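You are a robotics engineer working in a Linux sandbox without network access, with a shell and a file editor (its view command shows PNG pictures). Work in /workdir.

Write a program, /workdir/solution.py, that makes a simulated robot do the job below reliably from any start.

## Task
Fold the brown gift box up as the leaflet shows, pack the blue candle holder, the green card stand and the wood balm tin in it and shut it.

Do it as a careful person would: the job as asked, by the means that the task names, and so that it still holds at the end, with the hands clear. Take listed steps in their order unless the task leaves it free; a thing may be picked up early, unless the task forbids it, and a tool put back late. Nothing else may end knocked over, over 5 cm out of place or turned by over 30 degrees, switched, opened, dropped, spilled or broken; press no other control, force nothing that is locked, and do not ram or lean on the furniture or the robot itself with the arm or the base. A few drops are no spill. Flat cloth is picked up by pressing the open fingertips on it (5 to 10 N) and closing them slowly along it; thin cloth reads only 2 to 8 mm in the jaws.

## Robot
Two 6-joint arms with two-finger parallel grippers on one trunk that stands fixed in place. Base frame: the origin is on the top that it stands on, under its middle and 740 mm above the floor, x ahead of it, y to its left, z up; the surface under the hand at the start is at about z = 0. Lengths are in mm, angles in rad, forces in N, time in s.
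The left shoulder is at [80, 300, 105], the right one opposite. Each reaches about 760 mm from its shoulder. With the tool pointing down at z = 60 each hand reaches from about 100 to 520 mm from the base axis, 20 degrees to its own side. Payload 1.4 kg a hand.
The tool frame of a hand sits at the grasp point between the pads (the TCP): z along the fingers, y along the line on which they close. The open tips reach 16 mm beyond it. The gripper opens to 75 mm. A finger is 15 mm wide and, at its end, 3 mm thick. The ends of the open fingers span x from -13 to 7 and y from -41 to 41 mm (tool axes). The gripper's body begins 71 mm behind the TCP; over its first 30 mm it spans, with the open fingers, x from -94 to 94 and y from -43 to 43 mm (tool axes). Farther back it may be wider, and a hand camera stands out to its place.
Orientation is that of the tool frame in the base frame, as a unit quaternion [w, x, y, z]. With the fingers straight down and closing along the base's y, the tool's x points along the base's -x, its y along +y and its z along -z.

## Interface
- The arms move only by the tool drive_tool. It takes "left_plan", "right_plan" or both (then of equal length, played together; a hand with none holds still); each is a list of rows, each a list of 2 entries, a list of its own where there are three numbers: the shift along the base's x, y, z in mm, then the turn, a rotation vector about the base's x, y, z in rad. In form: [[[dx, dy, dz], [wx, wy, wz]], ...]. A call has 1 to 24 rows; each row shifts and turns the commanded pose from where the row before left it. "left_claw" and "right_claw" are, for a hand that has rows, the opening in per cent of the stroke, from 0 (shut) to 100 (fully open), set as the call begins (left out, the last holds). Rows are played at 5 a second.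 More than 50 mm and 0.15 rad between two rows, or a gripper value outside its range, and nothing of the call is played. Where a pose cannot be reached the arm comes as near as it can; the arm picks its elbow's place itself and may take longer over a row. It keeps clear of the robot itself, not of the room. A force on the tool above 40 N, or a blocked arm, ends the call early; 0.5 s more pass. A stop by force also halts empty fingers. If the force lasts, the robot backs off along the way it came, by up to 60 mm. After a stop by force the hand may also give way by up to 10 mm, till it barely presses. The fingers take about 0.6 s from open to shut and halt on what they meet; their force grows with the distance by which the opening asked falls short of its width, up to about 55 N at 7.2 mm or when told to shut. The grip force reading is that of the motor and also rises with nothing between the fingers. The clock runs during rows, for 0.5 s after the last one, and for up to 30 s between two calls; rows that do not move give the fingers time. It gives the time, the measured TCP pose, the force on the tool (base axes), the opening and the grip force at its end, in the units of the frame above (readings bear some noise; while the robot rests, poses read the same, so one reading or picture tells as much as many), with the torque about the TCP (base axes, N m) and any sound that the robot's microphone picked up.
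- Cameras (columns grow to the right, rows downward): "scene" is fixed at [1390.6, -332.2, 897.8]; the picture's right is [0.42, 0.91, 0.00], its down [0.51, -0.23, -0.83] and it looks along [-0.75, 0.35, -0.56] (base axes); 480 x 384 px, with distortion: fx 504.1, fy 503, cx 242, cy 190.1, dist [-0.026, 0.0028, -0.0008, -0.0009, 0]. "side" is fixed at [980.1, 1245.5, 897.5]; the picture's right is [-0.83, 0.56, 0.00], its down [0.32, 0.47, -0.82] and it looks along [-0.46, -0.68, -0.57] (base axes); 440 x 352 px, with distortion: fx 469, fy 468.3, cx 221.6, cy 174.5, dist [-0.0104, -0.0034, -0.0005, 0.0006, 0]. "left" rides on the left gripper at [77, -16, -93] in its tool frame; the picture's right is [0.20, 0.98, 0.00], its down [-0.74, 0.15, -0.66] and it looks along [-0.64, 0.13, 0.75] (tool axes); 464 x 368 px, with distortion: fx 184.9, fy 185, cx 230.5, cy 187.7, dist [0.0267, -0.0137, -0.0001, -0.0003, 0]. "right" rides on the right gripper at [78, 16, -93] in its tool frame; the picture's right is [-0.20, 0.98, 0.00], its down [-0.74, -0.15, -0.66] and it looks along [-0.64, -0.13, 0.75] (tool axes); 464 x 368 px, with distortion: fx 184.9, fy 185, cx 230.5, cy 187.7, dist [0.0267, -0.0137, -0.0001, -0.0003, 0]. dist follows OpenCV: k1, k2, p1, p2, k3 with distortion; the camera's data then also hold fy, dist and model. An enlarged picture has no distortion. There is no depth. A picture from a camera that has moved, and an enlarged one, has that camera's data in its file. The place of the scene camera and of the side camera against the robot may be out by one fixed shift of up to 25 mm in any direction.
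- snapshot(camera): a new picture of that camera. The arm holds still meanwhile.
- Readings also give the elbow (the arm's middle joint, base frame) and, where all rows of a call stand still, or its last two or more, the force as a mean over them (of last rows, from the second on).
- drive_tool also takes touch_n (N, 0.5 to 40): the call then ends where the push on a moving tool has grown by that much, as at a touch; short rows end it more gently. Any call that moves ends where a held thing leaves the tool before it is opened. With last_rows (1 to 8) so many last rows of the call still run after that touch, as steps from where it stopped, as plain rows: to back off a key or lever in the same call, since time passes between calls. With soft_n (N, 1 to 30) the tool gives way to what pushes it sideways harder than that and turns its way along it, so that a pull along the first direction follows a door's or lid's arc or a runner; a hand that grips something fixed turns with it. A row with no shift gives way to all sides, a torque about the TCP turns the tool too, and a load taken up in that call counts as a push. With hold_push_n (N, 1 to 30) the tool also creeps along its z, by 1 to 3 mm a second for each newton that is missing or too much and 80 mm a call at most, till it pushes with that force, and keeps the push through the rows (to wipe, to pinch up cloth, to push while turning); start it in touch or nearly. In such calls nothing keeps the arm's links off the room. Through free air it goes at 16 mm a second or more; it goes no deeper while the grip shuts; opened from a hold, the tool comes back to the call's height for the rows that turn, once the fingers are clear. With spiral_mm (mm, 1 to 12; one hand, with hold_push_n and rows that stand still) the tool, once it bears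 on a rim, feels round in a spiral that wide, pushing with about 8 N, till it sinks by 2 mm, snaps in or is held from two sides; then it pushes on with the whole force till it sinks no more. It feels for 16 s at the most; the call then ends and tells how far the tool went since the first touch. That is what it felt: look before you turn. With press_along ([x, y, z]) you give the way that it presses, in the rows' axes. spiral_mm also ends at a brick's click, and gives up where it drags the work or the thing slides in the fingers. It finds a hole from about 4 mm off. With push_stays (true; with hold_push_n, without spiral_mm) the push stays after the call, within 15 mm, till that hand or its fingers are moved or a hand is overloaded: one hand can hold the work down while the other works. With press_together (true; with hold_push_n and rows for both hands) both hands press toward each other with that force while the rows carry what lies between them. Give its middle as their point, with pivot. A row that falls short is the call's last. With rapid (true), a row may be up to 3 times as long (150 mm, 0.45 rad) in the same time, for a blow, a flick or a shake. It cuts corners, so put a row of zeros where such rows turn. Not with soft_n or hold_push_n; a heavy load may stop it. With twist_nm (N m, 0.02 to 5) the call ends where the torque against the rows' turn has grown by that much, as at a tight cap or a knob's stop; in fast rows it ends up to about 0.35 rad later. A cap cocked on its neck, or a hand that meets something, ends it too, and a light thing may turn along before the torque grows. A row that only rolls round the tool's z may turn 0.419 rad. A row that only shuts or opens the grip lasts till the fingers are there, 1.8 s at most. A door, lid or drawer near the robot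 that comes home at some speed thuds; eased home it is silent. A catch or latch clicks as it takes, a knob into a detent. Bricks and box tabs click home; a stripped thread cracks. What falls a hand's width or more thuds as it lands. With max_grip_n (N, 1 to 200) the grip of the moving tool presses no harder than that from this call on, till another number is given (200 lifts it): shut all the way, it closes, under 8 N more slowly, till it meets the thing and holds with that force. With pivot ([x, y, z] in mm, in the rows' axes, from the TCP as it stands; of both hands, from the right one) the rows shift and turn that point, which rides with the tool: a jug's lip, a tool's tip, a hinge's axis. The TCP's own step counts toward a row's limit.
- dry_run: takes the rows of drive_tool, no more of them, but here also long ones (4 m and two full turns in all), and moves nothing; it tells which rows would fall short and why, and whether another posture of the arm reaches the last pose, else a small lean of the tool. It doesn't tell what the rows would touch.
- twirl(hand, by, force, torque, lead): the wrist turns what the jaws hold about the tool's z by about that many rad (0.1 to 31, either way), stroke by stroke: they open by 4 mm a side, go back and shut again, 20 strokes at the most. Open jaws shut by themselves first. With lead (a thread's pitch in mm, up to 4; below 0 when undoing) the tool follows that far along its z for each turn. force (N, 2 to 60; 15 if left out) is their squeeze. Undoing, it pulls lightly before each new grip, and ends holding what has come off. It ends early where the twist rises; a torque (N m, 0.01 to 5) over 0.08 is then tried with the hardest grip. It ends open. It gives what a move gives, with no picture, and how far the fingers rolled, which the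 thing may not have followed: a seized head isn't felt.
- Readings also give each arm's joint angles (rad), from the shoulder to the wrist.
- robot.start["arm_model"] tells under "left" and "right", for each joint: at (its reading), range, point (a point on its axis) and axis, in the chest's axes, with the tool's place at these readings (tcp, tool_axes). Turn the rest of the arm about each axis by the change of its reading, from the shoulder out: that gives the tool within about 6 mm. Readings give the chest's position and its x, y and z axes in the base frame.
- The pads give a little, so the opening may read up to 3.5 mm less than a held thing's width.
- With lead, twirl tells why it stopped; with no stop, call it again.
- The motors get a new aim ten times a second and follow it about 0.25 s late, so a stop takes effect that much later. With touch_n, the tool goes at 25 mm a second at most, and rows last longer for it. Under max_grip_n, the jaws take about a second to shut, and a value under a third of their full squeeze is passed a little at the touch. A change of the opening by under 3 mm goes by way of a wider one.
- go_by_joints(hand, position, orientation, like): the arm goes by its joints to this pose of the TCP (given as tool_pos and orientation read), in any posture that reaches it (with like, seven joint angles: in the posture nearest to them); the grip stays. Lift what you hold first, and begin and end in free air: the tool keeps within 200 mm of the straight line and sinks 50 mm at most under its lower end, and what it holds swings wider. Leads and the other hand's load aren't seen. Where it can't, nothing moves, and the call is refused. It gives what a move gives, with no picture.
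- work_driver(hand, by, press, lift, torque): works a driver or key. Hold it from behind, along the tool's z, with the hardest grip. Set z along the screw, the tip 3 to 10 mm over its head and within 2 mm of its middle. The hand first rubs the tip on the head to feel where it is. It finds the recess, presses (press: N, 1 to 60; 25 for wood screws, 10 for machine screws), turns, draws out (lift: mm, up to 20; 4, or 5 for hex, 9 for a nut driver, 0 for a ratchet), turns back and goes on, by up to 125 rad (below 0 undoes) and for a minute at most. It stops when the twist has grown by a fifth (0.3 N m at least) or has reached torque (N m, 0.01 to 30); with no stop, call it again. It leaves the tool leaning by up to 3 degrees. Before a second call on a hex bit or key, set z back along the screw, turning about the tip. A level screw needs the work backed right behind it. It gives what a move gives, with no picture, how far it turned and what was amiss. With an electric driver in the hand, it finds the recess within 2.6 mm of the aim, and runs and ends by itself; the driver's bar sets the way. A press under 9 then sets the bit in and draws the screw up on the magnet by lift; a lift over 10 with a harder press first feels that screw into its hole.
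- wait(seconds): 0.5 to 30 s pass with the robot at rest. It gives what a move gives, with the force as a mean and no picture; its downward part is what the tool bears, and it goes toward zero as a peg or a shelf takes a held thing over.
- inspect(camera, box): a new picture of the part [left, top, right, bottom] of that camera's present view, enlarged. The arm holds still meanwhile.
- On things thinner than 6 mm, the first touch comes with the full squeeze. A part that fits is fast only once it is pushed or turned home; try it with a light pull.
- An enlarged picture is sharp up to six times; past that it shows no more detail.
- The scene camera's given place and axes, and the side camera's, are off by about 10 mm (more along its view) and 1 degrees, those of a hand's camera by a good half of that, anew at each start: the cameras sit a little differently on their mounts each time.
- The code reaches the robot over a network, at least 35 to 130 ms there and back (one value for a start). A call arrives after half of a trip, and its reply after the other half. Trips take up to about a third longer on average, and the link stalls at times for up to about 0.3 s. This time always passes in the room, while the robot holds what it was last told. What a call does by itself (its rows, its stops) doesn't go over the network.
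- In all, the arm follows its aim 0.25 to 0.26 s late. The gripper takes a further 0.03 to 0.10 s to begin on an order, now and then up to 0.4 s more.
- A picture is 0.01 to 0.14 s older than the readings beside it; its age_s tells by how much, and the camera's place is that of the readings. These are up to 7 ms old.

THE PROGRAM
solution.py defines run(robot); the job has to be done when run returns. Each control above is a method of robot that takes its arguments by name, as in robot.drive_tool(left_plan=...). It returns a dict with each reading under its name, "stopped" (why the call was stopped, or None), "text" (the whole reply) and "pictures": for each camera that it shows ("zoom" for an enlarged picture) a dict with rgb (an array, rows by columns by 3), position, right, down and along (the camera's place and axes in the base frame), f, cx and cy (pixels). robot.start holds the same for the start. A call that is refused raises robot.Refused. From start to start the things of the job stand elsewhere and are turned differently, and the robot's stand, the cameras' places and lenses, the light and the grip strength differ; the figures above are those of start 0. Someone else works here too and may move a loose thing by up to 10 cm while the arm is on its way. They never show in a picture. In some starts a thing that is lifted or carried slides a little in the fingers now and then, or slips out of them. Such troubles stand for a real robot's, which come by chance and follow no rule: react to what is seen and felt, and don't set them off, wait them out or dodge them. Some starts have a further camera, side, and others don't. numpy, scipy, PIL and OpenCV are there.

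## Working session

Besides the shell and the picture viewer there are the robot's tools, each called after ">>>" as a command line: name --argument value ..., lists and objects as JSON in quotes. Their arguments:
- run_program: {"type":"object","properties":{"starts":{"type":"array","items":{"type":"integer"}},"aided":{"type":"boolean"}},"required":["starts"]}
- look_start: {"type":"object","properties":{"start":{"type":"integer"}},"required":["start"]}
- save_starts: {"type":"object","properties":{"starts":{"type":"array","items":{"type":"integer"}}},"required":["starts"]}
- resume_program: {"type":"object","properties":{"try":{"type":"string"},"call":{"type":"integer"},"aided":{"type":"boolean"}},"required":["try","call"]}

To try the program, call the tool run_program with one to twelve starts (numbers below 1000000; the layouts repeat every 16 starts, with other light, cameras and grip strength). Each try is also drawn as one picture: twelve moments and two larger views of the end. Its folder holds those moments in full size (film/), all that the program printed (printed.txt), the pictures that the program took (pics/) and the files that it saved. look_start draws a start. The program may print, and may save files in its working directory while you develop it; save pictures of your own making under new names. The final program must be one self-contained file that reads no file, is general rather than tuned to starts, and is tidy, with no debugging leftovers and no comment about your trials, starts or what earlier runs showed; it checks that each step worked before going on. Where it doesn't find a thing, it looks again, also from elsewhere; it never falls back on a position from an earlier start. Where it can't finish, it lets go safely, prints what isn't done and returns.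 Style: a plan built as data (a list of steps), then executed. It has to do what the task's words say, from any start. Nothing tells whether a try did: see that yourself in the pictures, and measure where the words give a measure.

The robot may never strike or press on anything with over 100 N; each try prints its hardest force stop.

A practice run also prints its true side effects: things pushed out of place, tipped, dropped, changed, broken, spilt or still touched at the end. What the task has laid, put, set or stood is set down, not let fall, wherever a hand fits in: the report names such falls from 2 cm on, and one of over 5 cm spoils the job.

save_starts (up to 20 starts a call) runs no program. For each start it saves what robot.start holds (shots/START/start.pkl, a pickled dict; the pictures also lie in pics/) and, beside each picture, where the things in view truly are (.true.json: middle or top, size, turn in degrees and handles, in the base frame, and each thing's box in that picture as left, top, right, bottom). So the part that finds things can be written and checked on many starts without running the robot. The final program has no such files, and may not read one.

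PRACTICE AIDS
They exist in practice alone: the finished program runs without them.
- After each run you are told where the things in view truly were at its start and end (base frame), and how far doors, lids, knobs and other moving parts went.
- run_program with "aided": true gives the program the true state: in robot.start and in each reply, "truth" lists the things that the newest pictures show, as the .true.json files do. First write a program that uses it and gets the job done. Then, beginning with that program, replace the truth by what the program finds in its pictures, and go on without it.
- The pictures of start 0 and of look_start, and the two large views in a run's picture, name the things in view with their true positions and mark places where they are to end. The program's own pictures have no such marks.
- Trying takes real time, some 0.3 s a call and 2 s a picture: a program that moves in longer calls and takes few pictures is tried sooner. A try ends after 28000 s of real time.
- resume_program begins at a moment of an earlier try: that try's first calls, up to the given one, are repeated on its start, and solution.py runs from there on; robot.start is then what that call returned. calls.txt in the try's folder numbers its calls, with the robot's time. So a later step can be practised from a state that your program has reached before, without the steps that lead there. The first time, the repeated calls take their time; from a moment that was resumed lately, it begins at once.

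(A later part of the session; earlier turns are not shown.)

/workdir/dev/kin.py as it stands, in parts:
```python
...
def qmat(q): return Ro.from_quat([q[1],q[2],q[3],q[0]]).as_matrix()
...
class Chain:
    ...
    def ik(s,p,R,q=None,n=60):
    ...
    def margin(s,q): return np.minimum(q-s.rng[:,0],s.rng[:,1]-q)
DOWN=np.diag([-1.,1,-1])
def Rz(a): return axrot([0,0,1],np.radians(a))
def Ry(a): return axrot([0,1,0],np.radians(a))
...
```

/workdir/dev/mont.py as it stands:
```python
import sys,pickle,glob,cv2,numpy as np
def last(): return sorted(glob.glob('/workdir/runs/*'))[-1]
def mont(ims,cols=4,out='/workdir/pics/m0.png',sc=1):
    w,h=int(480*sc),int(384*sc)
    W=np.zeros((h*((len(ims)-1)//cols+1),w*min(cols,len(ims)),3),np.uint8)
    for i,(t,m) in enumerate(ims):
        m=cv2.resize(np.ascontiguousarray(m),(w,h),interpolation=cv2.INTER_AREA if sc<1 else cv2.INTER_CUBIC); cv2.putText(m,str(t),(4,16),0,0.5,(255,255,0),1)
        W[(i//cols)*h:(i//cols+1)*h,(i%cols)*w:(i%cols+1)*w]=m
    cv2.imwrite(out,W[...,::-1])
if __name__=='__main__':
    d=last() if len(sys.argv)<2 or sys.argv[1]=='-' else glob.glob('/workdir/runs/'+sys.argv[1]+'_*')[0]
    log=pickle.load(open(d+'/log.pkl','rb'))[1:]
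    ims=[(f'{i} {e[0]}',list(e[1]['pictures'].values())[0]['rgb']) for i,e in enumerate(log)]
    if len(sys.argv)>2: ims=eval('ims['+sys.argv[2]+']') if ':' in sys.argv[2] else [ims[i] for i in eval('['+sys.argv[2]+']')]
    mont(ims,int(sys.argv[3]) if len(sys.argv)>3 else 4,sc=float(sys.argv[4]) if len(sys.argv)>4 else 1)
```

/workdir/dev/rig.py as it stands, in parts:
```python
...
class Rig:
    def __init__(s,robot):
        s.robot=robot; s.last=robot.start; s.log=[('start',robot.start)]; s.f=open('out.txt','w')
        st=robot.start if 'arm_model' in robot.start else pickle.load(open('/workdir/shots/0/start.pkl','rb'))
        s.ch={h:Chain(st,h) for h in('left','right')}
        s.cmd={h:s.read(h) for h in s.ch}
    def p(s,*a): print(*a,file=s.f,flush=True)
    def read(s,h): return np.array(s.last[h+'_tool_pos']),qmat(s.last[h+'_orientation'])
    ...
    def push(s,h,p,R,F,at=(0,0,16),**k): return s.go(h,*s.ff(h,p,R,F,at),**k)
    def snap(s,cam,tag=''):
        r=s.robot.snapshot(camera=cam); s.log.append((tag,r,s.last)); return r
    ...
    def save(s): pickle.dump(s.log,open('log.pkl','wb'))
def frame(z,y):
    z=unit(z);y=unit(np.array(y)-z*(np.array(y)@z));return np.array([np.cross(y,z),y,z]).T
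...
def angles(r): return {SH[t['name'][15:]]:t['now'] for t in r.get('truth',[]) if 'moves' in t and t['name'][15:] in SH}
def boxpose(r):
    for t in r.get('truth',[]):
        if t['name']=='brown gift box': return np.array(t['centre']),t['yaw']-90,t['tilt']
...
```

View /workdir/pics/m0.png

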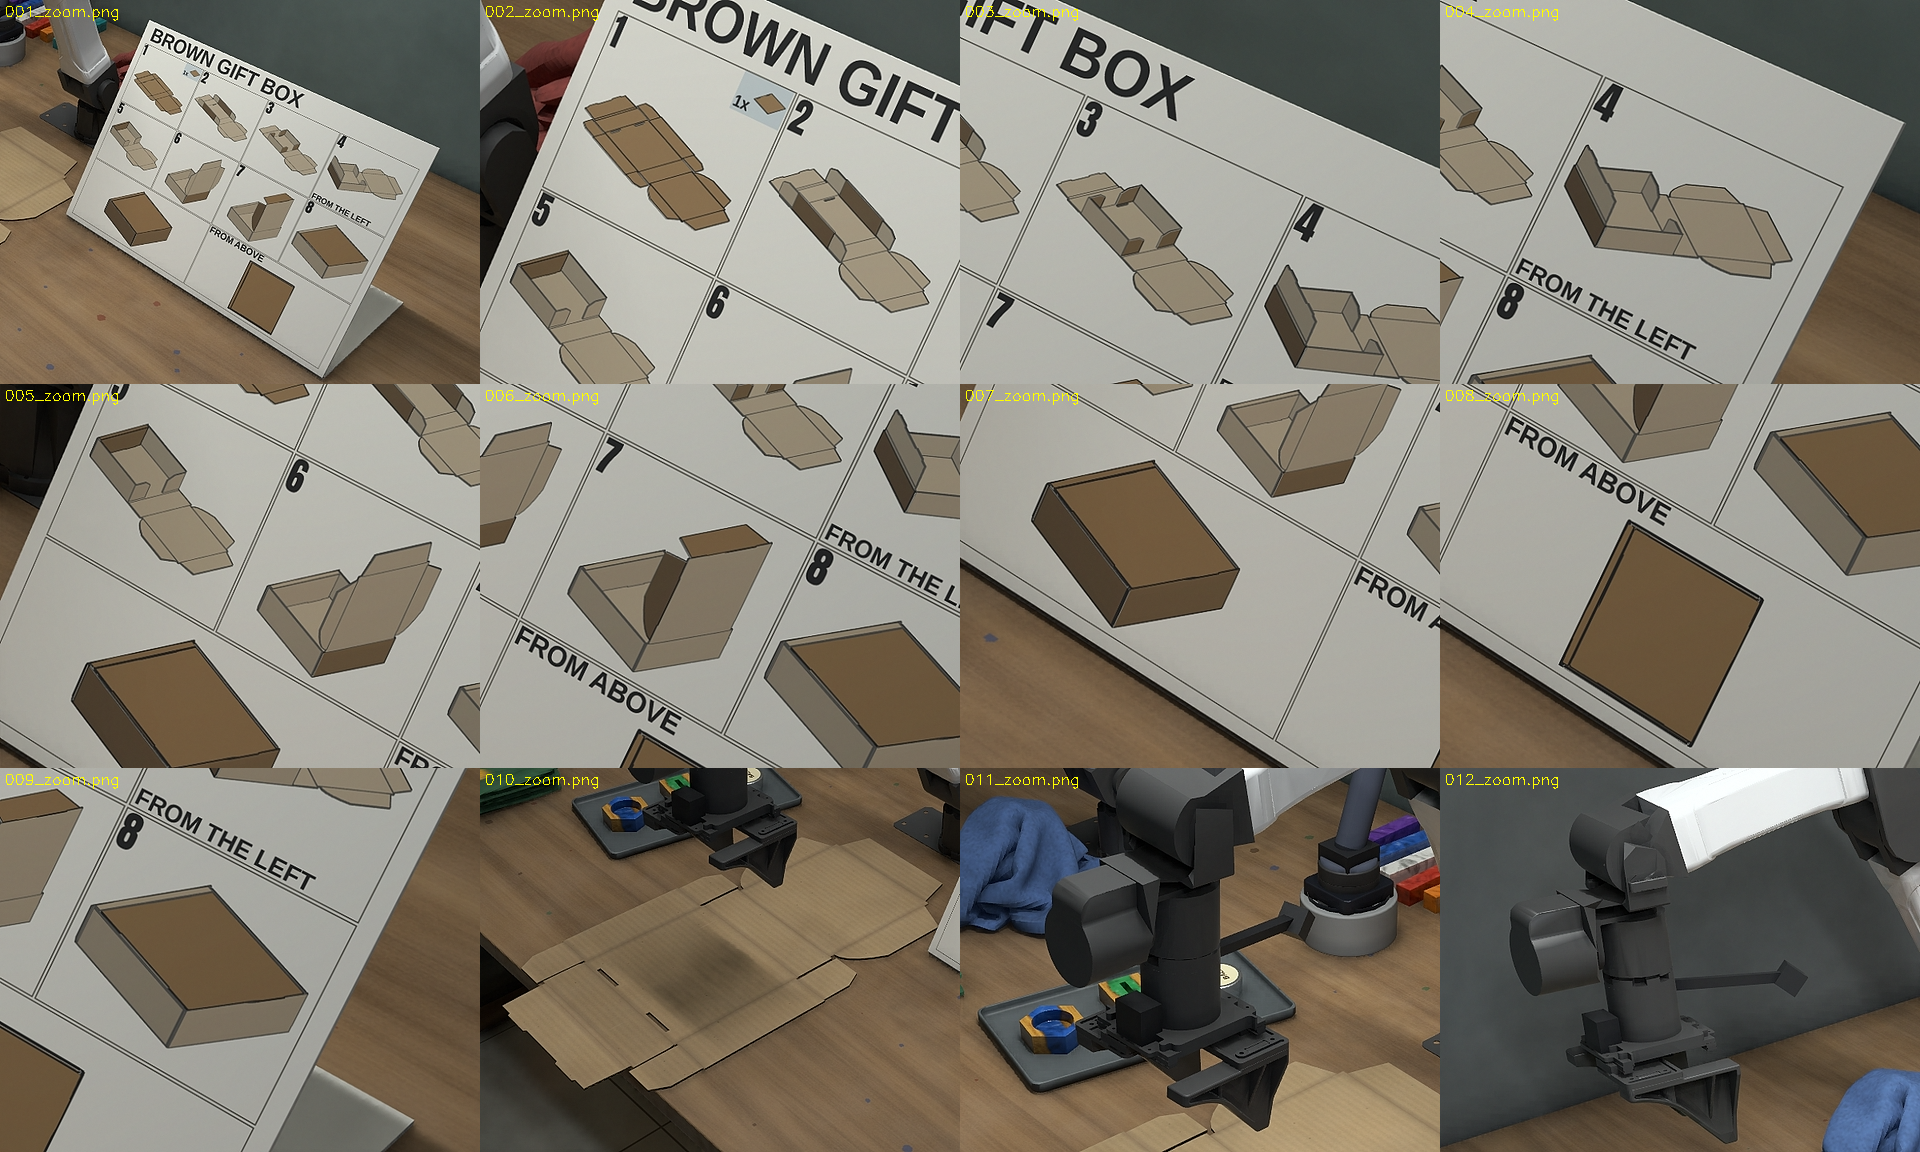

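```bash
cd /workdir; tail -4 runs/015_start9/calls.txt | cut -c1-200; cat > solution.py <<'E'
import sys; sys.path.insert(0,'/workdir/dev')
from rig import *
def run(robot):
    g=Rig(robot); g.last=robot.wait(seconds=.5); g.p(list(robot.start))
    g.cmd={h:g.read(h) for h in g.ch}
    c,a,_=boxpose(g.last); c[2]=0; B=Rz(a)
    W=lambda *p:c+B@np.array(p,float)
    t=np.radians(54)
    z=B@np.array([0,np.sin(t),-np.cos(t)]); R=frame(z,B@[0,1,0])
    h=np.array([372,150,23.5])+B@[0,50,0]
    def arc(th,r,F):
        th=np.radians(th)
        g.push('right',h+B@[0,-r*np.cos(th),r*np.sin(th)],R,B@F,[-2,-15,16],step=50); g.last=robot.wait(seconds=.5); g.p('%.0f'%np.degrees(th),(B.T@(g.read('right')[0]-h)).round(0),np.round(g.last['right_mean force']),angles(g.last).get('sM'),boxpose(g.last))
    for th in (30,60,90,110,130,150): arc(th,36,[0,0,0])
    for th in (160,170,180,190,200): arc(th,36,[0,0,-3])
    g.snap('right')
    for th in (170,150,130,110,90,70,50): arc(th,36,[0,0,0])
    g.snap('right')
    for th in (90,110,130,150,170,190): arc(th,38,[0,0,0])
    arc(190,38,[0,0,-15]);robot.wait(seconds=20);g.snap('right')
    for th in (170,150,130,110,90,70,50): arc(th,36,[0,0,0])
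    g.snap('right')
    g.save()
E
sed -i "s/s.cmd={h:s.read(h) for h in s.ch}/s.last=s.last if 'left_tool_pos' in s.last else robot.wait(seconds=.5)\n        s.cmd={h:s.read(h) for h in s.ch}/" dev/rig.py
```

```text
92 103.5 s drive_tool
93 104.5 s wait
94 135.1 s wait
95 135.1 s snapshot
```

>>> resume_program --try "015_start9" --call 93 --aided true

```text
start 9: the program ran to its end; ended at 186 s after 70 calls; force stops 0; side effects: carton is still touched; picture: runs/016_start9/film.png
truly, at the start (base frame, mm): brown gift box middle [350.0, 282.0, 2.0], turned 101.0 degrees; blue candle holder middle [333.0, -25.0, 14.0], turned 96.0 degrees; brown gift box inside top [349.0, 282.0, 3.0], turned 101.0 degrees; green card stand middle [417.0, -16.0, 14.0], turned 96.0 degrees; wood balm tin middle [502.0, -8.0, 14.0], turned 96.0 degrees; folded green t-shirt middle [455.0, -245.0, 31.0], turned 91.0 degrees; brown gift box front wall middle [455.0, 302.0, 2.0], turned to -0.0 degrees (shut 90.0, open 0.0); folded green t-shirt middle [445.0, -249.0, 10.0], turned 89.0 degrees; brown gift box wall top middle [482.0, 307.0, 2.0], turned to -0.0 degrees (shut 90.0, open 0.0); brown gift box inner wall middle [509.0, 312.0, 2.0], turned to 0.0 degrees (shut 90.0, open 0.0); brown gift box right side middle [330.0, 391.0, 2.0], turned to 0.0 degrees (shut 90.0, open 0.0); brown gift box right front ear middle [435.0, 411.0, 2.0], turned to -0.0 degrees (shut 90.0, open 0.0); brown gift box left side middle [371.0, 173.0, 2.0], turned to 0.0 degrees (shut 90.0, open 0.0); brown gift box left front ear middle [476.0, 193.0, 2.0], turned to -0.0 degrees (shut 90.0, open 0.0); brown gift box back wall middle [246.0, 262.0, 2.0], turned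 to -0.0 degrees (shut 90.0, open 0.0); blue t-shirt middle [208.0, -283.0, 31.0], its own corners (two of the hem, then the upper outer ends) [[285.0, -276.0, 1.0], [213.0, -286.0, 1.0], [157.0, -182.0, 1.0], [262.0, -358.0, 1.0]], the middle of its top edge [123.0, -259.0, 5.0], 20% lying open
truly, at the end (base frame, mm): brown gift box middle [350.0, 288.0, 2.0], turned 98.0 degrees; blue candle holder middle [333.0, -25.0, 14.0], turned 96.0 degrees; brown gift box inside top [348.0, 287.0, 3.0], turned 98.0 degrees; green card stand middle [417.0, -16.0, 14.0], turned 96.0 degrees; wood balm tin middle [502.0, -8.0, 14.0], turned 96.0 degrees; brown gift box left side middle [362.0, 205.0, 26.0], turned to 96.8 degrees (shut 90.0, open 0.0); brown gift box right side middle [334.0, 398.0, 2.0], turned to 0.5 degrees (shut 90.0, open 0.0); brown gift box left back ear middle [268.0, 172.0, 28.0], turned to -45.2 degrees (shut 90.0, open 0.0); brown gift box left front ear middle [463.0, 199.0, 28.0], turned to -45.2 degrees (shut 90.0, open 0.0); brown gift box back wall middle [245.0, 272.0, 2.0], turned to 0.1 degrees (shut 90.0, open 0.0); brown gift box front wall middle [455.0, 303.0, 2.0], turned to 0.1 degrees (shut 90.0, open 0.0); brown gift box right back ear middle [229.0, 382.0, 2.0], turned to 0.1 degrees (shut 90.0, open 0.0); brown gift box right front ear middle [440.0, 413.0, 2.0], turned to 0.0 degrees (shut 90.0, open 0.0); brown gift box wall top middle [483.0, 307.0, 2.0], turned to -0.0 degrees (shut 90.0, open 0.0); brown gift box inner wall middle [510.0, 311.0, 2.0], turned to -0.0 degrees (shut 90.0, open 0.0); grey order tray middle [417.0, -16.0, 6.0], turned 96.0 degrees
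truly, parts that move: brown gift box front wall turns from 90 (shut) to 0 (open) degrees: -0 at the start, -0 to 0.2 on the way, 0.1 at the end; brown gift box wall top turns from 90 (shut) to 0 (open) degrees: -0 at the start, -0 to -0 on the way, -0 at the end; brown gift box inner wall turns from 90 (shut) to 0 (open) degrees: 0 at the start, 0 to 0 on the way, -0 at the end; brown gift box right side turns from 90 (shut) to 0 (open) degrees: 0 at the start, 0 to 0.5 on the way, 0.5 at the end; brown gift box right front ear turns from 90 (shut) to 0 (open) degrees: -0 at the start, -0 to -0 on the way, 0 at the end; brown gift box left side turns from 90 (shut) to 0 (open) degrees: 0 at the start, 0 to 161.8 on the way, 96.8 at the end; brown gift box left front ear turns from 90 (shut) to 0 (open) degrees: -0 at the start, -78.9 to -0 on the way, -45.2 at the end; brown gift box back wall turns from 90 (shut) to 0 (open) degrees: -0 at the start, -0 to 0.1 on the way, 0.1 at the end
```

```bash
cd /workdir; cat $(ls -d runs/* | tail -1)/out.txt; python3 dev/mont.py - 0:8 4 .9
```

```text
['stopped', 'text', 't', 'left_tool_pos', 'left_orientation', 'left_contact_force', 'left_mean force', 'left_wrist_torque', 'left_opening', 'left_gripper_force', 'left_joint angles', 'left_elbow', 'right_tool_pos', 'right_orientation', 'right_contact_force', 'right_mean force', 'right_wrist_torque', 'right_opening', 'right_gripper_force', 'right_joint angles', 'right_elbow', 'chest position', 'chest axes', 'truth', 'pictures', 'arm_model']
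30 [ -1. -33.  17.] [-2. -3.  0.] 78.4 (array([350., 285.,   2.]), 9.0, 0)
60 [ -1. -20.  30.] [-2. -2. -0.] 73.6 (array([350., 285.,   2.]), 9.0, 0)
90 [ 0. -3. 35.] [-0. -2.  0.] 94.4 (array([350., 285.,   2.]), 9.0, 0)
110 [-0.  9. 33.] [-2. -5.  1.] 113.6 (array([350., 285.,   2.]), 9.0, 0)
130 [-0. 19. 27.] [-2. -7.  1.] 134.4 (array([350., 285.,   2.]), 9.0, 0)
150 [-1. 23. 22.] [ -1. -12.   7.] 141.6 (array([350., 285.,   2.]), 9.0, 0)
160 [-1. 25. 18.] [  0. -13.  13.] 147.5 (array([350., 285.,   2.]), 9.0, 0)
170 [-1. 28. 12.] [  1. -13.  13.] 158.7 (array([350., 285.,   2.]), 9.0, 0)
180 [-1. 29. 10.] [  2. -14.  17.] 160.4 (array([350., 285.,   1.]), 9.0, 0)
190 [-1. 29. 10.] [  3. -16.  19.] 160.9 (array([350., 286.,   1.]), 9.0, 0)
200 [-1. 28.  9.] [  3. -18.  21.] 161.1 (array([350., 286.,   1.]), 9.0, 0)
170 [-0. 29. 14.] [ 4. -9.  9.] 159.7 (array([350., 286.,   2.]), 9.0, 0)
150 [ 0. 28. 18.] [ 4. -2.  3.] 155.8 (array([350., 286.,   2.]), 9.0, 0)
130 [ 1. 22. 25.] [ 0. -1.  0.] 141.1 (array([350., 286.,   2.]), 9.0, 0)
110 [ 2. 13. 32.] [3. 2. 1.] 123.0 (array([350., 286.,   2.]), 9.0, 0)
90 [ 2.  0. 32.] [ 3.  3. -0.] 103.2 (array([350., 286.,   2.]), 9.0, 0)
70 [  1. -14.  29.] [ 3.  3. -0.] 95.1 (array([350., 286.,   2.]), 9.0, 0)
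50 [  1. -25.  23.] [ 1.  1. -1.] 94.4 (array([350., 286.,   2.]), 9.0, 0)
90 [ 2. -1. 38.] [-3. -3.  0.] 96.5 (array([350., 286.,   2.]), 9.0, 0)
110 [ 2. 11. 35.] [-3. -4.  1.] 114.7 (array([350., 286.,   2.]), 9.0, 0)
130 [ 2. 22. 29.] [-3. -5.  1.] 134.5 (array([350., 286.,   2.]), 9.0, 0)
150 [ 1. 28. 21.] [-2. -8.  3.] 150.4 (array([350., 286.,   2.]), 9.0, 0)
170 [ 1. 32. 15.] [  1. -10.   9.] 159.2 (array([350., 286.,   2.]), 9.0, 0)
190 [ 0. 32. 12.] [  2. -15.  15.] 160.7 (array([350., 286.,   1.]), 9.0, 0)
190 [-3. 30. -2.] [  2. -19.  31.] 161.8 (array([350., 286.,   1.]), 9.0, 0)
170 [ 2. 33. 15.] [ -0. -10.   7.] 159.2 (array([350., 288.,   2.]), 8.0, 0)
150 [ 2. 31. 20.] [4. 1. 3.] 154.3 (array([350., 288.,   2.]), 8.0, 0)
130 [ 2. 25. 28.] [3. 3. 1.] 138.3 (array([350., 288.,   2.]), 8.0, 0)
110 [ 2. 13. 32.] [3. 3. 1.] 120.7 (array([350., 288.,   2.]), 8.0, 0)
90 [ 2.  0. 32.] [ 3.  3. -0.] 100.1 (array([350., 288.,   2.]), 8.0, 0)
70 [  2. -12.  29.] [ 3.  3. -0.] 96.8 (array([350., 288.,   2.]), 8.0, 0)
50 [  1. -24.  24.] [ 3.  2. -1.] 96.8 (array([350., 288.,   2.]), 8.0, 0)
```

View /workdir/pics/m0.png

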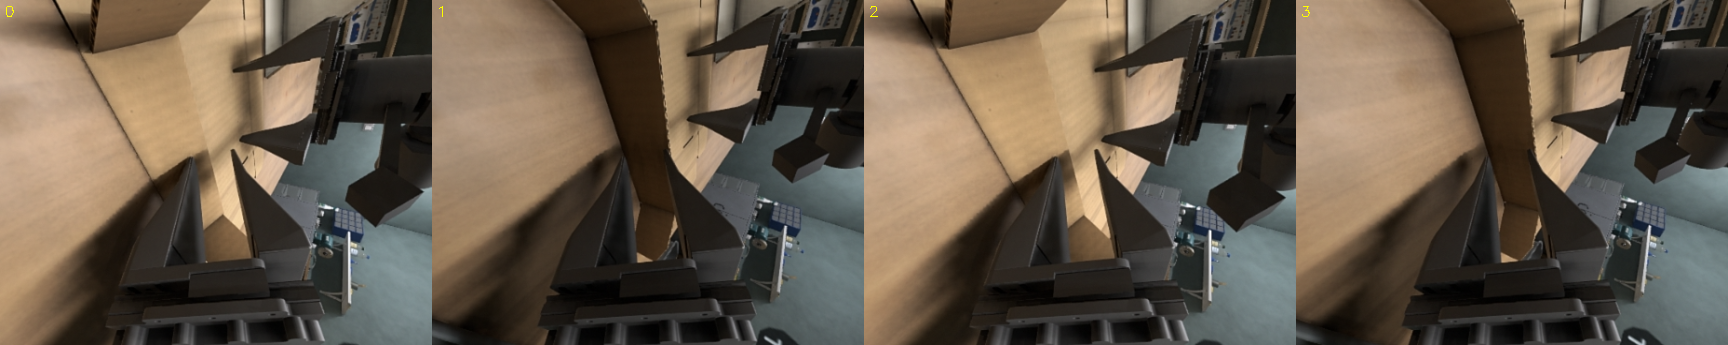

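```bash
cd /workdir
for r in 006 008 010 011; do echo "== $r"; sed -n 4,40p runs/${r}_*/solution.py | cut -c1-170; done; cat an2.py
```

```text
== 006
    g=Rig(robot); c,a,_=boxpose(robot.start); c[2]=0; B=Rz(a)
    W=lambda *p:c+B@np.array(p,float)
    g.go('left',W(0,45,40),B@DOWN,claw=0)
    g.go('left',W(0,45,5),step=5,touch_n=6); g.by('left',[0,0,-7]); st(g,'hold')
    z=B@np.array([0,np.sin(.8),-np.cos(.8)]); R=frame(z,[0,0,1])
    tip=np.array([-2,-15,16.])
    g.goj('right',W(0,-160,80)-R@tip,R,claw=40); st(g,'R')
    g.go('right',W(0,-160,20)-R@tip)
    g.go('right',W(0,-160,-15)-R@tip,step=5,touch_n=4); st(g,'touch','right')
    g.p('tip',B.T@(g.read('right')[0]+R@tip-c))
    g.by('right',[0,0,-3]);g.snap('right')
    for i in range(12):
        g.by('right',B@[0,4,0]); st(g,'in','right')
        if i%3==2: g.snap('right'); g.zoom('scene',W(0,-130,0),200)
    for i in range(5):
        g.by('right',B@[0,1,4]); st(g,'up','right')
    g.snap('right'); g.zoom('scene',W(0,-130,0),200)
    g.save()
== 008
    g=Rig(robot); c,a,_=boxpose(robot.start); c[2]=0; B=Rz(a)
    W=lambda *p:c+B@np.array(p,float)
    g.go('left',W(0,30,40),B@DOWN,claw=100)
    g.go('left',W(0,30,5),step=5,touch_n=6); zl=g.cmd['left'][0][2]
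    for t in (12,28,45,62):
        t=np.radians(t); c,a,_=boxpose(g.last); c[2]=0; B=Rz(a)
        z=B@np.array([0,np.sin(t),-np.cos(t)]); R=frame(z,B@[0,1,0])
        tip=np.array([-2,-15,16.])
        g.goj('right',W(0,-150,40)-R@tip,R,claw=40)
        g.go('right',W(0,-150,-15)-R@tip,step=5,touch_n=4)
        g.p('tip',t,B.T@(g.read('right')[0]+R@tip-c))
        g.by('left',[0,0,zl-9-g.cmd['left'][0][2]])
        g.by('right',[0,0,-2]);g.by('right',B@[0,16,0],step=4)
        for i in range(3):
            g.by('right',B@[0,7,0]); st(g,'in')
        g.log.append(('z',robot.inspect(camera='right',box=[160,130,260,210])))
        for i in range(4):
            g.by('right',B@[0,1,5]); st(g,'up')
            if i==1: g.log.append(('z',robot.inspect(camera='right',box=[160,130,260,210])))
        g.log.append(('z',robot.inspect(camera='right',box=[160,130,260,210])));g.snap('right')
        g.by('right',B@[0,-40,0]); st(g,'off')
    g.save()
== 010
    g=Rig(robot); D=[]
    for p0 in ([400,470,40],):
        g.last=robot.go_by_joints(hand='left',position=p0,orientation=[0,0,1,0]); g.cmd['left']=(np.array(p0,float),DOWN)
        def by(d,w=(0,0,0),**k):
            p,R=g.cmd['left'];P=(p+d,rot(np.array(w,float))@R)
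            r=g.play({'left':[P]*4},**k); D.append((g.cmd['left'],r)); g.p(g.cmd['left'][0],r['left_tool_pos'],r.get('left_mean force'),r['left_wrist_torque'],np.degrees(
        by([0,0,-12],claw={'left':0})
        for i in range(6): by([0,0,-4])
        for ax in (1,0):
            for s in (1,1,1,1,1,-1,-1,-1,-1,-1,-1,-1,-1,1,1,1): by(np.eye(3)[ax]*s*6)
        by([0,0,30])
    pickle.dump(D,open('D.pkl','wb'));g.save()
== 011
    g=Rig(robot); c,a,_=boxpose(robot.start); c[2]=0; B=Rz(a)
    W=lambda *p:c+B@np.array(p,float)
    g.go('left',W(0,45,40),B@DOWN,claw=100)
    g.go('left',W(0,45,5),step=5,touch_n=6); L=g.read('left')
    t=np.radians(42)
    z=B@np.array([0,np.sin(t),-np.cos(t)]); R=frame(z,B@[0,1,0])
    tip=np.array([-2,-37.5,16.])
    g.goj('right',W(0,-150,40)-R@tip,R,claw=100)
    g.go('right',W(0,-150,-15)-R@tip,step=5,touch_n=4)
    p=g.read('right')[0]
    g.push('left',*L,B@[0,-2,-25])
    for i in range(6):
        g.push('right',p+B@[0,4*i,0],R,B@[0,2+i*.6,-2],tip); st(g,'in')
    g.log.append(('z',robot.inspect(camera='right',box=[130,130,230,210])))
    p=g.read('right')[0]
    for th in (2,4,7,10,15,20,30,40,50):
        f=5 if th<12 else 2
        th=np.radians(th)
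        g.push('right',p+B@[0,50*(1-np.cos(th)),50*np.sin(th)],R,B@[0,f,1],tip); st(g,'up')
        g.log.append(('z',robot.inspect(camera='right',box=[130,130,230,210])))
    g.snap('right')
    g.by('right',B@[0,-50,0]); st(g,'off');g.snap('right')
    g.last=robot.wait(seconds=10); st(g,'off')
    g.save()
import sys; sys.path.insert(0,'dev')
from vis import *; import pickle
from scipy.optimize import least_squares
np.set_printoptions(precision=2,suppress=True,linewidth=200)
D=[d for d in pickle.load(open('fit005.pkl','rb')) if d[0]=='left']
st=pickle.load(open('runs/005_start13/log.pkl','rb'))[0][1];ch=Chain(st,'left')
print('fk err',np.array([np.r_[ch.fk(d[1])[0]-d[2],np.degrees(rotvec(ch.fk(d[1])[1]@d[3].T))] for d in D]).std(0))
print('mount',np.array([d[3].T@(d[4]-d[2]) for d in D]).mean(0),np.array([d[3].T@(d[4]-d[2]) for d in D]).std(0))
def grav(q):
    p,R,P,A=ch.fk(q,True)
    M=[(1,1.4,(P[1]+P[2])/2),(2,.9,(P[2]+P[3])/2),(3,.45,(P[3]+P[4])/2),(4,.35,P[5]),(5,.6,p+R@[-44,0,-90])]
    return np.array([sum(np.cross(c-P[i],[0,0,-9.81*m])@A[i] for k,m,c in M if k>=i) for i in range(6)])/1000
def res(x,mode,raw=False):
    o=[]
    for h,q,pt,Rt,pc,Rc,p,R,C,n in D:
        g=grav(q);dq=x[:6].copy()
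        if mode>0: dq+=x[12:18]*g
        if mode>1: dq+=x[18:24]*np.tanh(g/.05)
        p0,R0=ch.fk(q);p1,R1=ch.fk(q+dq);E=R1@R0.T
        pm=p1+E@(pc-p0+Rt@x[6:9]);Rm=E@Rt@rot(x[9:12])@Rt.T@Rc
        Z=Rz(x[26]);c=np.array([448,232,0]);pm=c+Z@(pm-c)+[x[24],x[25],0];Rm=Z@Rm
        e=np.r_[pm-p,rotvec(Rm@R.T)]
        if raw: o.append(np.r_[e[:3]+np.cross(e[3:],pt-pc),np.degrees(Rt.T@e[3:]),g[3:],q[3:]])
        else: o.append(np.linalg.solve(np.linalg.cholesky(C+np.diag([.25]*3+[1e-5]*3)),e))
    if raw: return np.array(o)
    return np.r_[np.concatenate(o),x/np.r_[[.04]*6,[5]*3,[.015]*3,[.01]*6,[.01]*6,1,1,.4]]
for mode in range(3):
    s=least_squares(res,np.zeros(27),args=(mode,));x=s.x
    print(mode,s.cost,'off',np.degrees(x[:6]),'mount',x[6:9],np.degrees(x[9:12]),'flex',np.degrees(x[12:18]),'lash',np.degrees(x[18:24]),x[24:])
    print(res(x,mode,True).std(0)[:6])
print(res(x,mode,True))
```

```bash
cd /workdir; python3 an2.py | head -12; sed -n 3,40p runs/005_start13/solution.py; python3 - <<'E'
import cv2,glob,numpy as np,sys,pickle
sys.path.insert(0,'dev')
from mont import mont
mont([(i,pickle.load(open(f'shots/{i}/start.pkl','rb'))['pictures']['left']['rgb']) for i in range(20)],5,sc=.75)
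s=pickle.load(open(f'shots/0/start.pkl','rb'));print({k:v for k,v in s['pictures']['left'].items() if k!='rgb'})
E
```

```text
fk err [0.21 0.26 0.36 0.06 0.06 0.07]
mount [ 77.04 -16.14 -93.26] [0.36 0.79 0.21]
0 160.83300841540913 off [-0.38  0.42 -0.12  1.68 -0.32  0.94] mount [ 0.99  1.6  -7.9 ] [ 0.47 -0.53 -0.14] flex [-0.  0. -0. -0.  0. -0.] lash [ 0. -0.  0.  0.  0.  0.] [ 4.38 -0.64 -0.14]
[1.17 1.72 1.   0.31 0.33 0.23]
1 127.10504512532512 off [-0.38  1.04 -1.84  1.69 -0.35  0.95] mount [ 1.07  1.54 -7.23] [ 0.4  -0.52 -0.18] flex [ 0.   -0.05  0.26  0.47 -0.03  0.  ] lash [ 0. -0.  0.  0.  0.  0.] [ 3.23 -0.4  -0.18]
[0.8  1.79 0.92 0.27 0.35 0.21]
2 120.99553383650812 off [-0.38  0.96 -1.77  1.65 -0.35  0.92] mount [ 1.1   1.49 -7.22] [ 0.41 -0.5  -0.2 ] flex [ 0.   -0.05  0.27  0.12 -0.42  0.  ] lash [ 0.    0.06 -0.11  0.22  0.08  0.  ] [ 3.28 -0.42 -0.17]
[0.74 1.75 0.92 0.25 0.36 0.2 ]
[[ 0.04 -1.34  0.12 -0.17 -0.16  0.07  0.26 -0.27  0.    0.96  2.07 -1.17]
 [-1.52  0.06  0.04 -0.2  -0.15 -0.16  0.13 -0.13  0.    1.07  1.8  -0.87]
 [-0.14  0.83 -0.4  -0.09  0.03 -0.36  0.22 -0.1   0.    1.32  1.75  0.95]
 [ 0.06 -0.22  0.69 -0.01  0.11 -0.22  0.43  0.08 -0.    1.05  1.42  1.46]
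def run(robot):
    g=Rig(robot); cam=g.cams['scene']['position']
    p=np.array([500,150,330.]); d=unit(p-cam)
    z=unit(np.array([1,0,0])-d*d[0])
    for tag,R in(('x',frame(z,-np.cross(z,d))),('y',frame(z,d))):
        if tag=='x': R=frame(z,np.cross(z,-d))
        for claw in (100,0):
            g.goj('left',p,R,claw=claw); robot.wait(seconds=0.7)
            g.zoom('scene',p-z*40,140,'grip'+tag)
        g.zoom('scene',p-z*110,330,'grip'+tag)
    rng=np.random.default_rng(0)
    n=0
    while n<24:
        p=np.array([rng.uniform(330,560),rng.uniform(130,330),rng.uniform(60,220)])
        R=Rz(rng.uniform(-100,100))@rot(np.r_[rng.uniform(-.5,.5,2),0])@DOWN
        if g.goj('left',p,R,claw=100 if n%3 else 0): n+=1; g.snap('left','L')
    g.goj('left',[330,400,200],Ry(-40)@DOWN)
    n=0
    while n<16:
        p=np.array([rng.uniform(300,480),rng.uniform(50,250),rng.uniform(80,200)])
        R=Rz(rng.uniform(40,90))@Ry(-rng.uniform(10,60))@DOWN@Rz(rng.uniform(-100,100))
        if g.goj('right',p,R,claw=100 if n%3 else 0): n+=1; g.snap('right','R')
    g.save()
{'position': array([319.2, 281.1, 226.5]), 'right': array([-0.2084,  0.9781, -0.0049]), 'down': array([0.7409, 0.161 , 0.6521]), 'along': array([ 0.6386,  0.1323, -0.7581]), 'f': 184.9, 'cx': 230.5, 'cy': 187.7, 'fy': 185.0, 'dist': array([ 0.0267, -0.0137, -0.0001, -0.0003,  0.    ]), 'model': 'radial', 'age_s': 0.036}
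```

View /workdir/pics/m0.png

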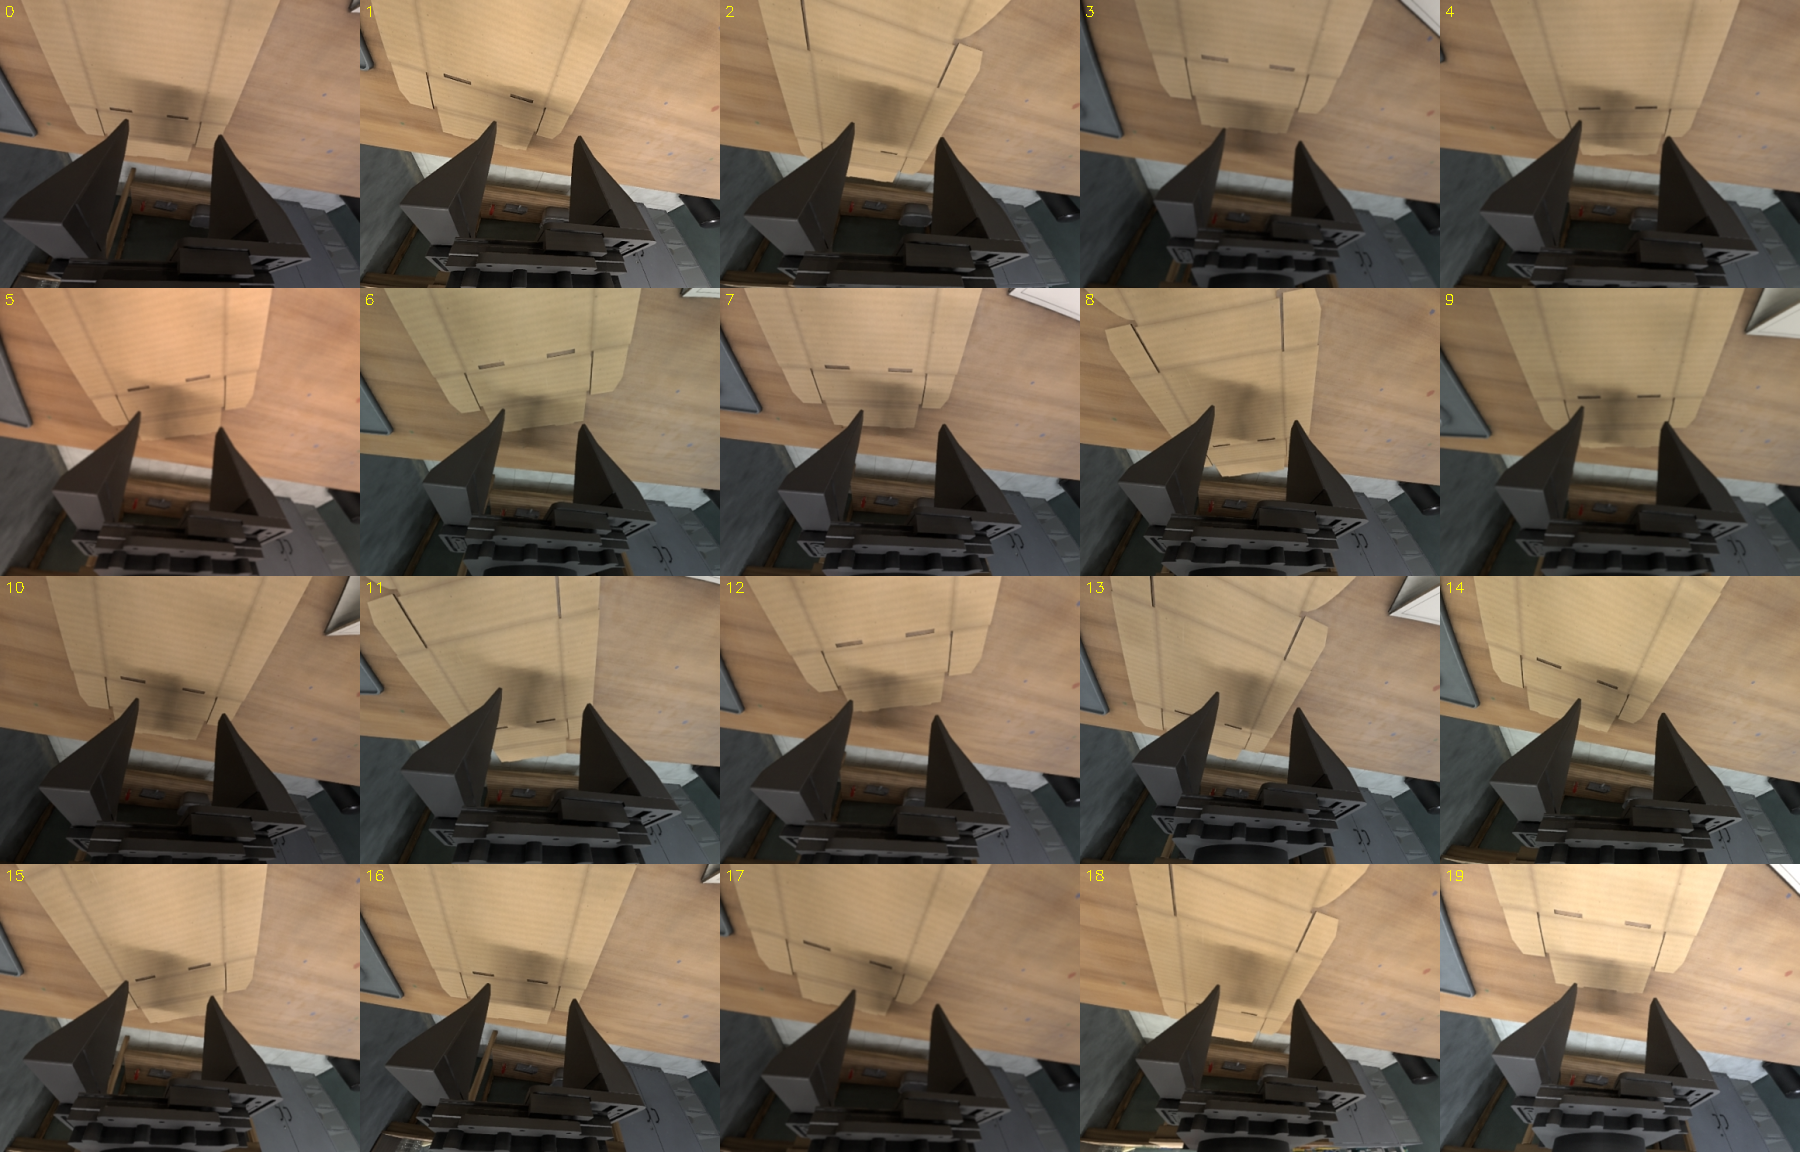

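```bash
cd /workdir; python3 - <<'E'
import sys,pickle;sys.path.insert(0,'dev')
from kin import *
np.set_printoptions(precision=2,suppress=True,linewidth=200)
for i in range(0,20,3):
    s=pickle.load(open(f'shots/{i}/start.pkl','rb'))
    for h in ('left','right'):
        R=qmat(s[h+'_orientation']);P=s['pictures'][h];print(i,h,R.T@(P['position']-s[h+'_tool_pos']),R.T@P['along'],P['f'],P['rgb'].shape,s['chest position'],np.array(s['arm_model'][h]['point'][0]))
c=Chain(s,'left');print(c.at,c.rng,c.pt,c.ax,c.tcp,sep='\n')
log=pickle.load(open('runs/016_start9/log.pkl','rb'));print(list(log[1][1]))
print('most lean toward base (deg, neg=points at base), roll 0 / 90; rows z, cols r')
for roll in(0,90):
  for z in (16,60,120,180,240):
    o=[]
    for r in range(100,561,60):
        ok=[]
        for a in range(-80,91,5):
            q,e=c.ik(np.array([60.+r,300,z]),Ry(-a)@Rz(roll)@DOWN)
            if e<1 and c.margin(q).min()>.03: ok.append(a)
        o.append((min(ok),max(ok)) if ok else None)
    print(roll,z,o)
E
```

```text
0 left [ 78.17 -16.4  -93.59] [-0.64  0.13  0.75] 184.9 (368, 464, 3) [-0.0, 0.0, 105.1] [ 60.  300.  -40.9]
0 right [ 77.09  15.55 -93.32] [-0.64 -0.14  0.75] 184.9 (368, 464, 3) [-0.0, 0.0, 105.1] [  60.  -300.   -40.9]
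3 left [ 77.03 -15.54 -92.33] [-0.64  0.13  0.76] 184.9 (368, 464, 3) [0.0, -0.1, 104.9] [ 60.  300.  -40.9]
3 right [ 77.43  15.51 -93.6 ] [-0.64 -0.13  0.76] 184.9 (368, 464, 3) [0.0, -0.1, 104.9] [  60.  -300.   -40.9]
6 left [ 76.92 -16.75 -93.62] [-0.64  0.14  0.75] 184.9 (368, 464, 3) [0.2, -0.1, 105.0] [ 60.  300.  -40.9]
6 right [ 76.64  16.3  -93.35] [-0.64 -0.13  0.75] 184.9 (368, 464, 3) [0.2, -0.1, 105.0] [  60.  -300.   -40.9]
9 left [ 77.41 -17.25 -93.26] [-0.64  0.13  0.75] 184.9 (368, 464, 3) [-0.1, 0.1, 105.0] [ 60.  300.  -40.9]
9 right [ 76.81  15.95 -93.45] [-0.64 -0.13  0.75] 184.9 (368, 464, 3) [-0.1, 0.1, 105.0] [  60.  -300.   -40.9]
12 left [ 78.1  -15.55 -93.78] [-0.64  0.13  0.75] 184.9 (368, 464, 3) [0.1, -0.1, 105.0] [ 60.  300.  -40.9]
12 right [ 77.73  15.49 -93.28] [-0.64 -0.13  0.75] 184.9 (368, 464, 3) [0.1, -0.1, 105.0] [  60.  -300.   -40.9]
15 left [ 76.98 -16.25 -93.66] [-0.64  0.14  0.75] 184.9 (368, 464, 3) [-0.1, -0.0, 105.0] [ 60.  300.  -40.9]
15 right [ 76.93  16.31 -93.24] [-0.64 -0.13  0.76] 184.9 (368, 464, 3) [-0.1, -0.0, 105.0] [  60.  -300.   -40.9]
18 left [ 78.67 -15.59 -93.39] [-0.64  0.13  0.75] 184.9 (368, 464, 3) [0.1, 0.1, 105.0] [ 60.  300.  -40.9]
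18 right [ 78.24  15.65 -93.19] [-0.64 -0.13  0.75] 184.9 (368, 464, 3) [0.1, 0.1, 105.0] [  60.  -300.   -40.9]
[0.   0.43 1.26 1.45 1.57 0.01]
[[-2.58  3.02]
 [-1.54  2.06]
 [ 0.03  3.05]
 [-1.54  1.54]
 [ 0.03  3.11]
 [-2.06  2.06]]
[[ 60.1 300.1  64.1]
 [ 80.1 300.  105. ]
 [191.2 299.5 344.5]
 [441.6 298.3 374.4]
 [480.9 298.2 300.3]
 [441.3 298.2 265.1]]
[[ 0.    0.   -1.  ]
 [ 0.    1.    0.  ]
 [ 0.    1.    0.  ]
 [ 0.    1.    0.  ]
 [ 1.   -0.   -0.  ]
 [ 0.    0.01  1.  ]]
[397.  297.3 134.2]
['stopped', 'text', 'taken', 'truth', 'pictures']
most lean toward base (deg, neg=points at base), roll 0 / 90; rows z, cols r
0 16 [(-70, 35), (-50, 50), (-40, 50), (-30, 60), (-20, 75), (-10, 80), (0, 85), (15, 90)]
0 60 [(-50, 40), (-40, 55), (-30, 65), (-20, 65), (-15, 80), (-5, 85), (5, 90), (20, 90)]
0 120 [(-10, 50), (-15, 60), (-15, 75), (-10, 80), (0, 90), (5, 90), (15, 90), (25, 90)]
0 180 [(20, 60), (10, 70), (5, 85), (5, 90), (10, 90), (15, 90), (20, 90), (30, 90)]
0 240 [(40, 75), (25, 80), (20, 90), (20, 90), (20, 90), (25, 90), (30, 90), (40, 90)]
90 16 [(-60, 80), (-50, 40), (-40, 45), (-30, 50), (-20, 70), (-15, 75), (-5, 80), (5, 85)]
90 60 [(-40, 80), (-35, 65), (-30, 55), (-20, 60), (-15, 75), (-10, 80), (0, 85), (10, 90)]
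90 120 [(5, 30), (-10, 80), (-10, 70), (-10, 70), (-5, 85), (0, 90), (5, 90), (15, 90)]
90 180 [None, (10, 70), (5, 85), (5, 85), (5, 90), (10, 90), (15, 90), (25, 90)]
90 240 [None, (30, 65), (20, 90), (15, 90), (15, 90), (20, 90), (25, 90), (30, 90)]
```

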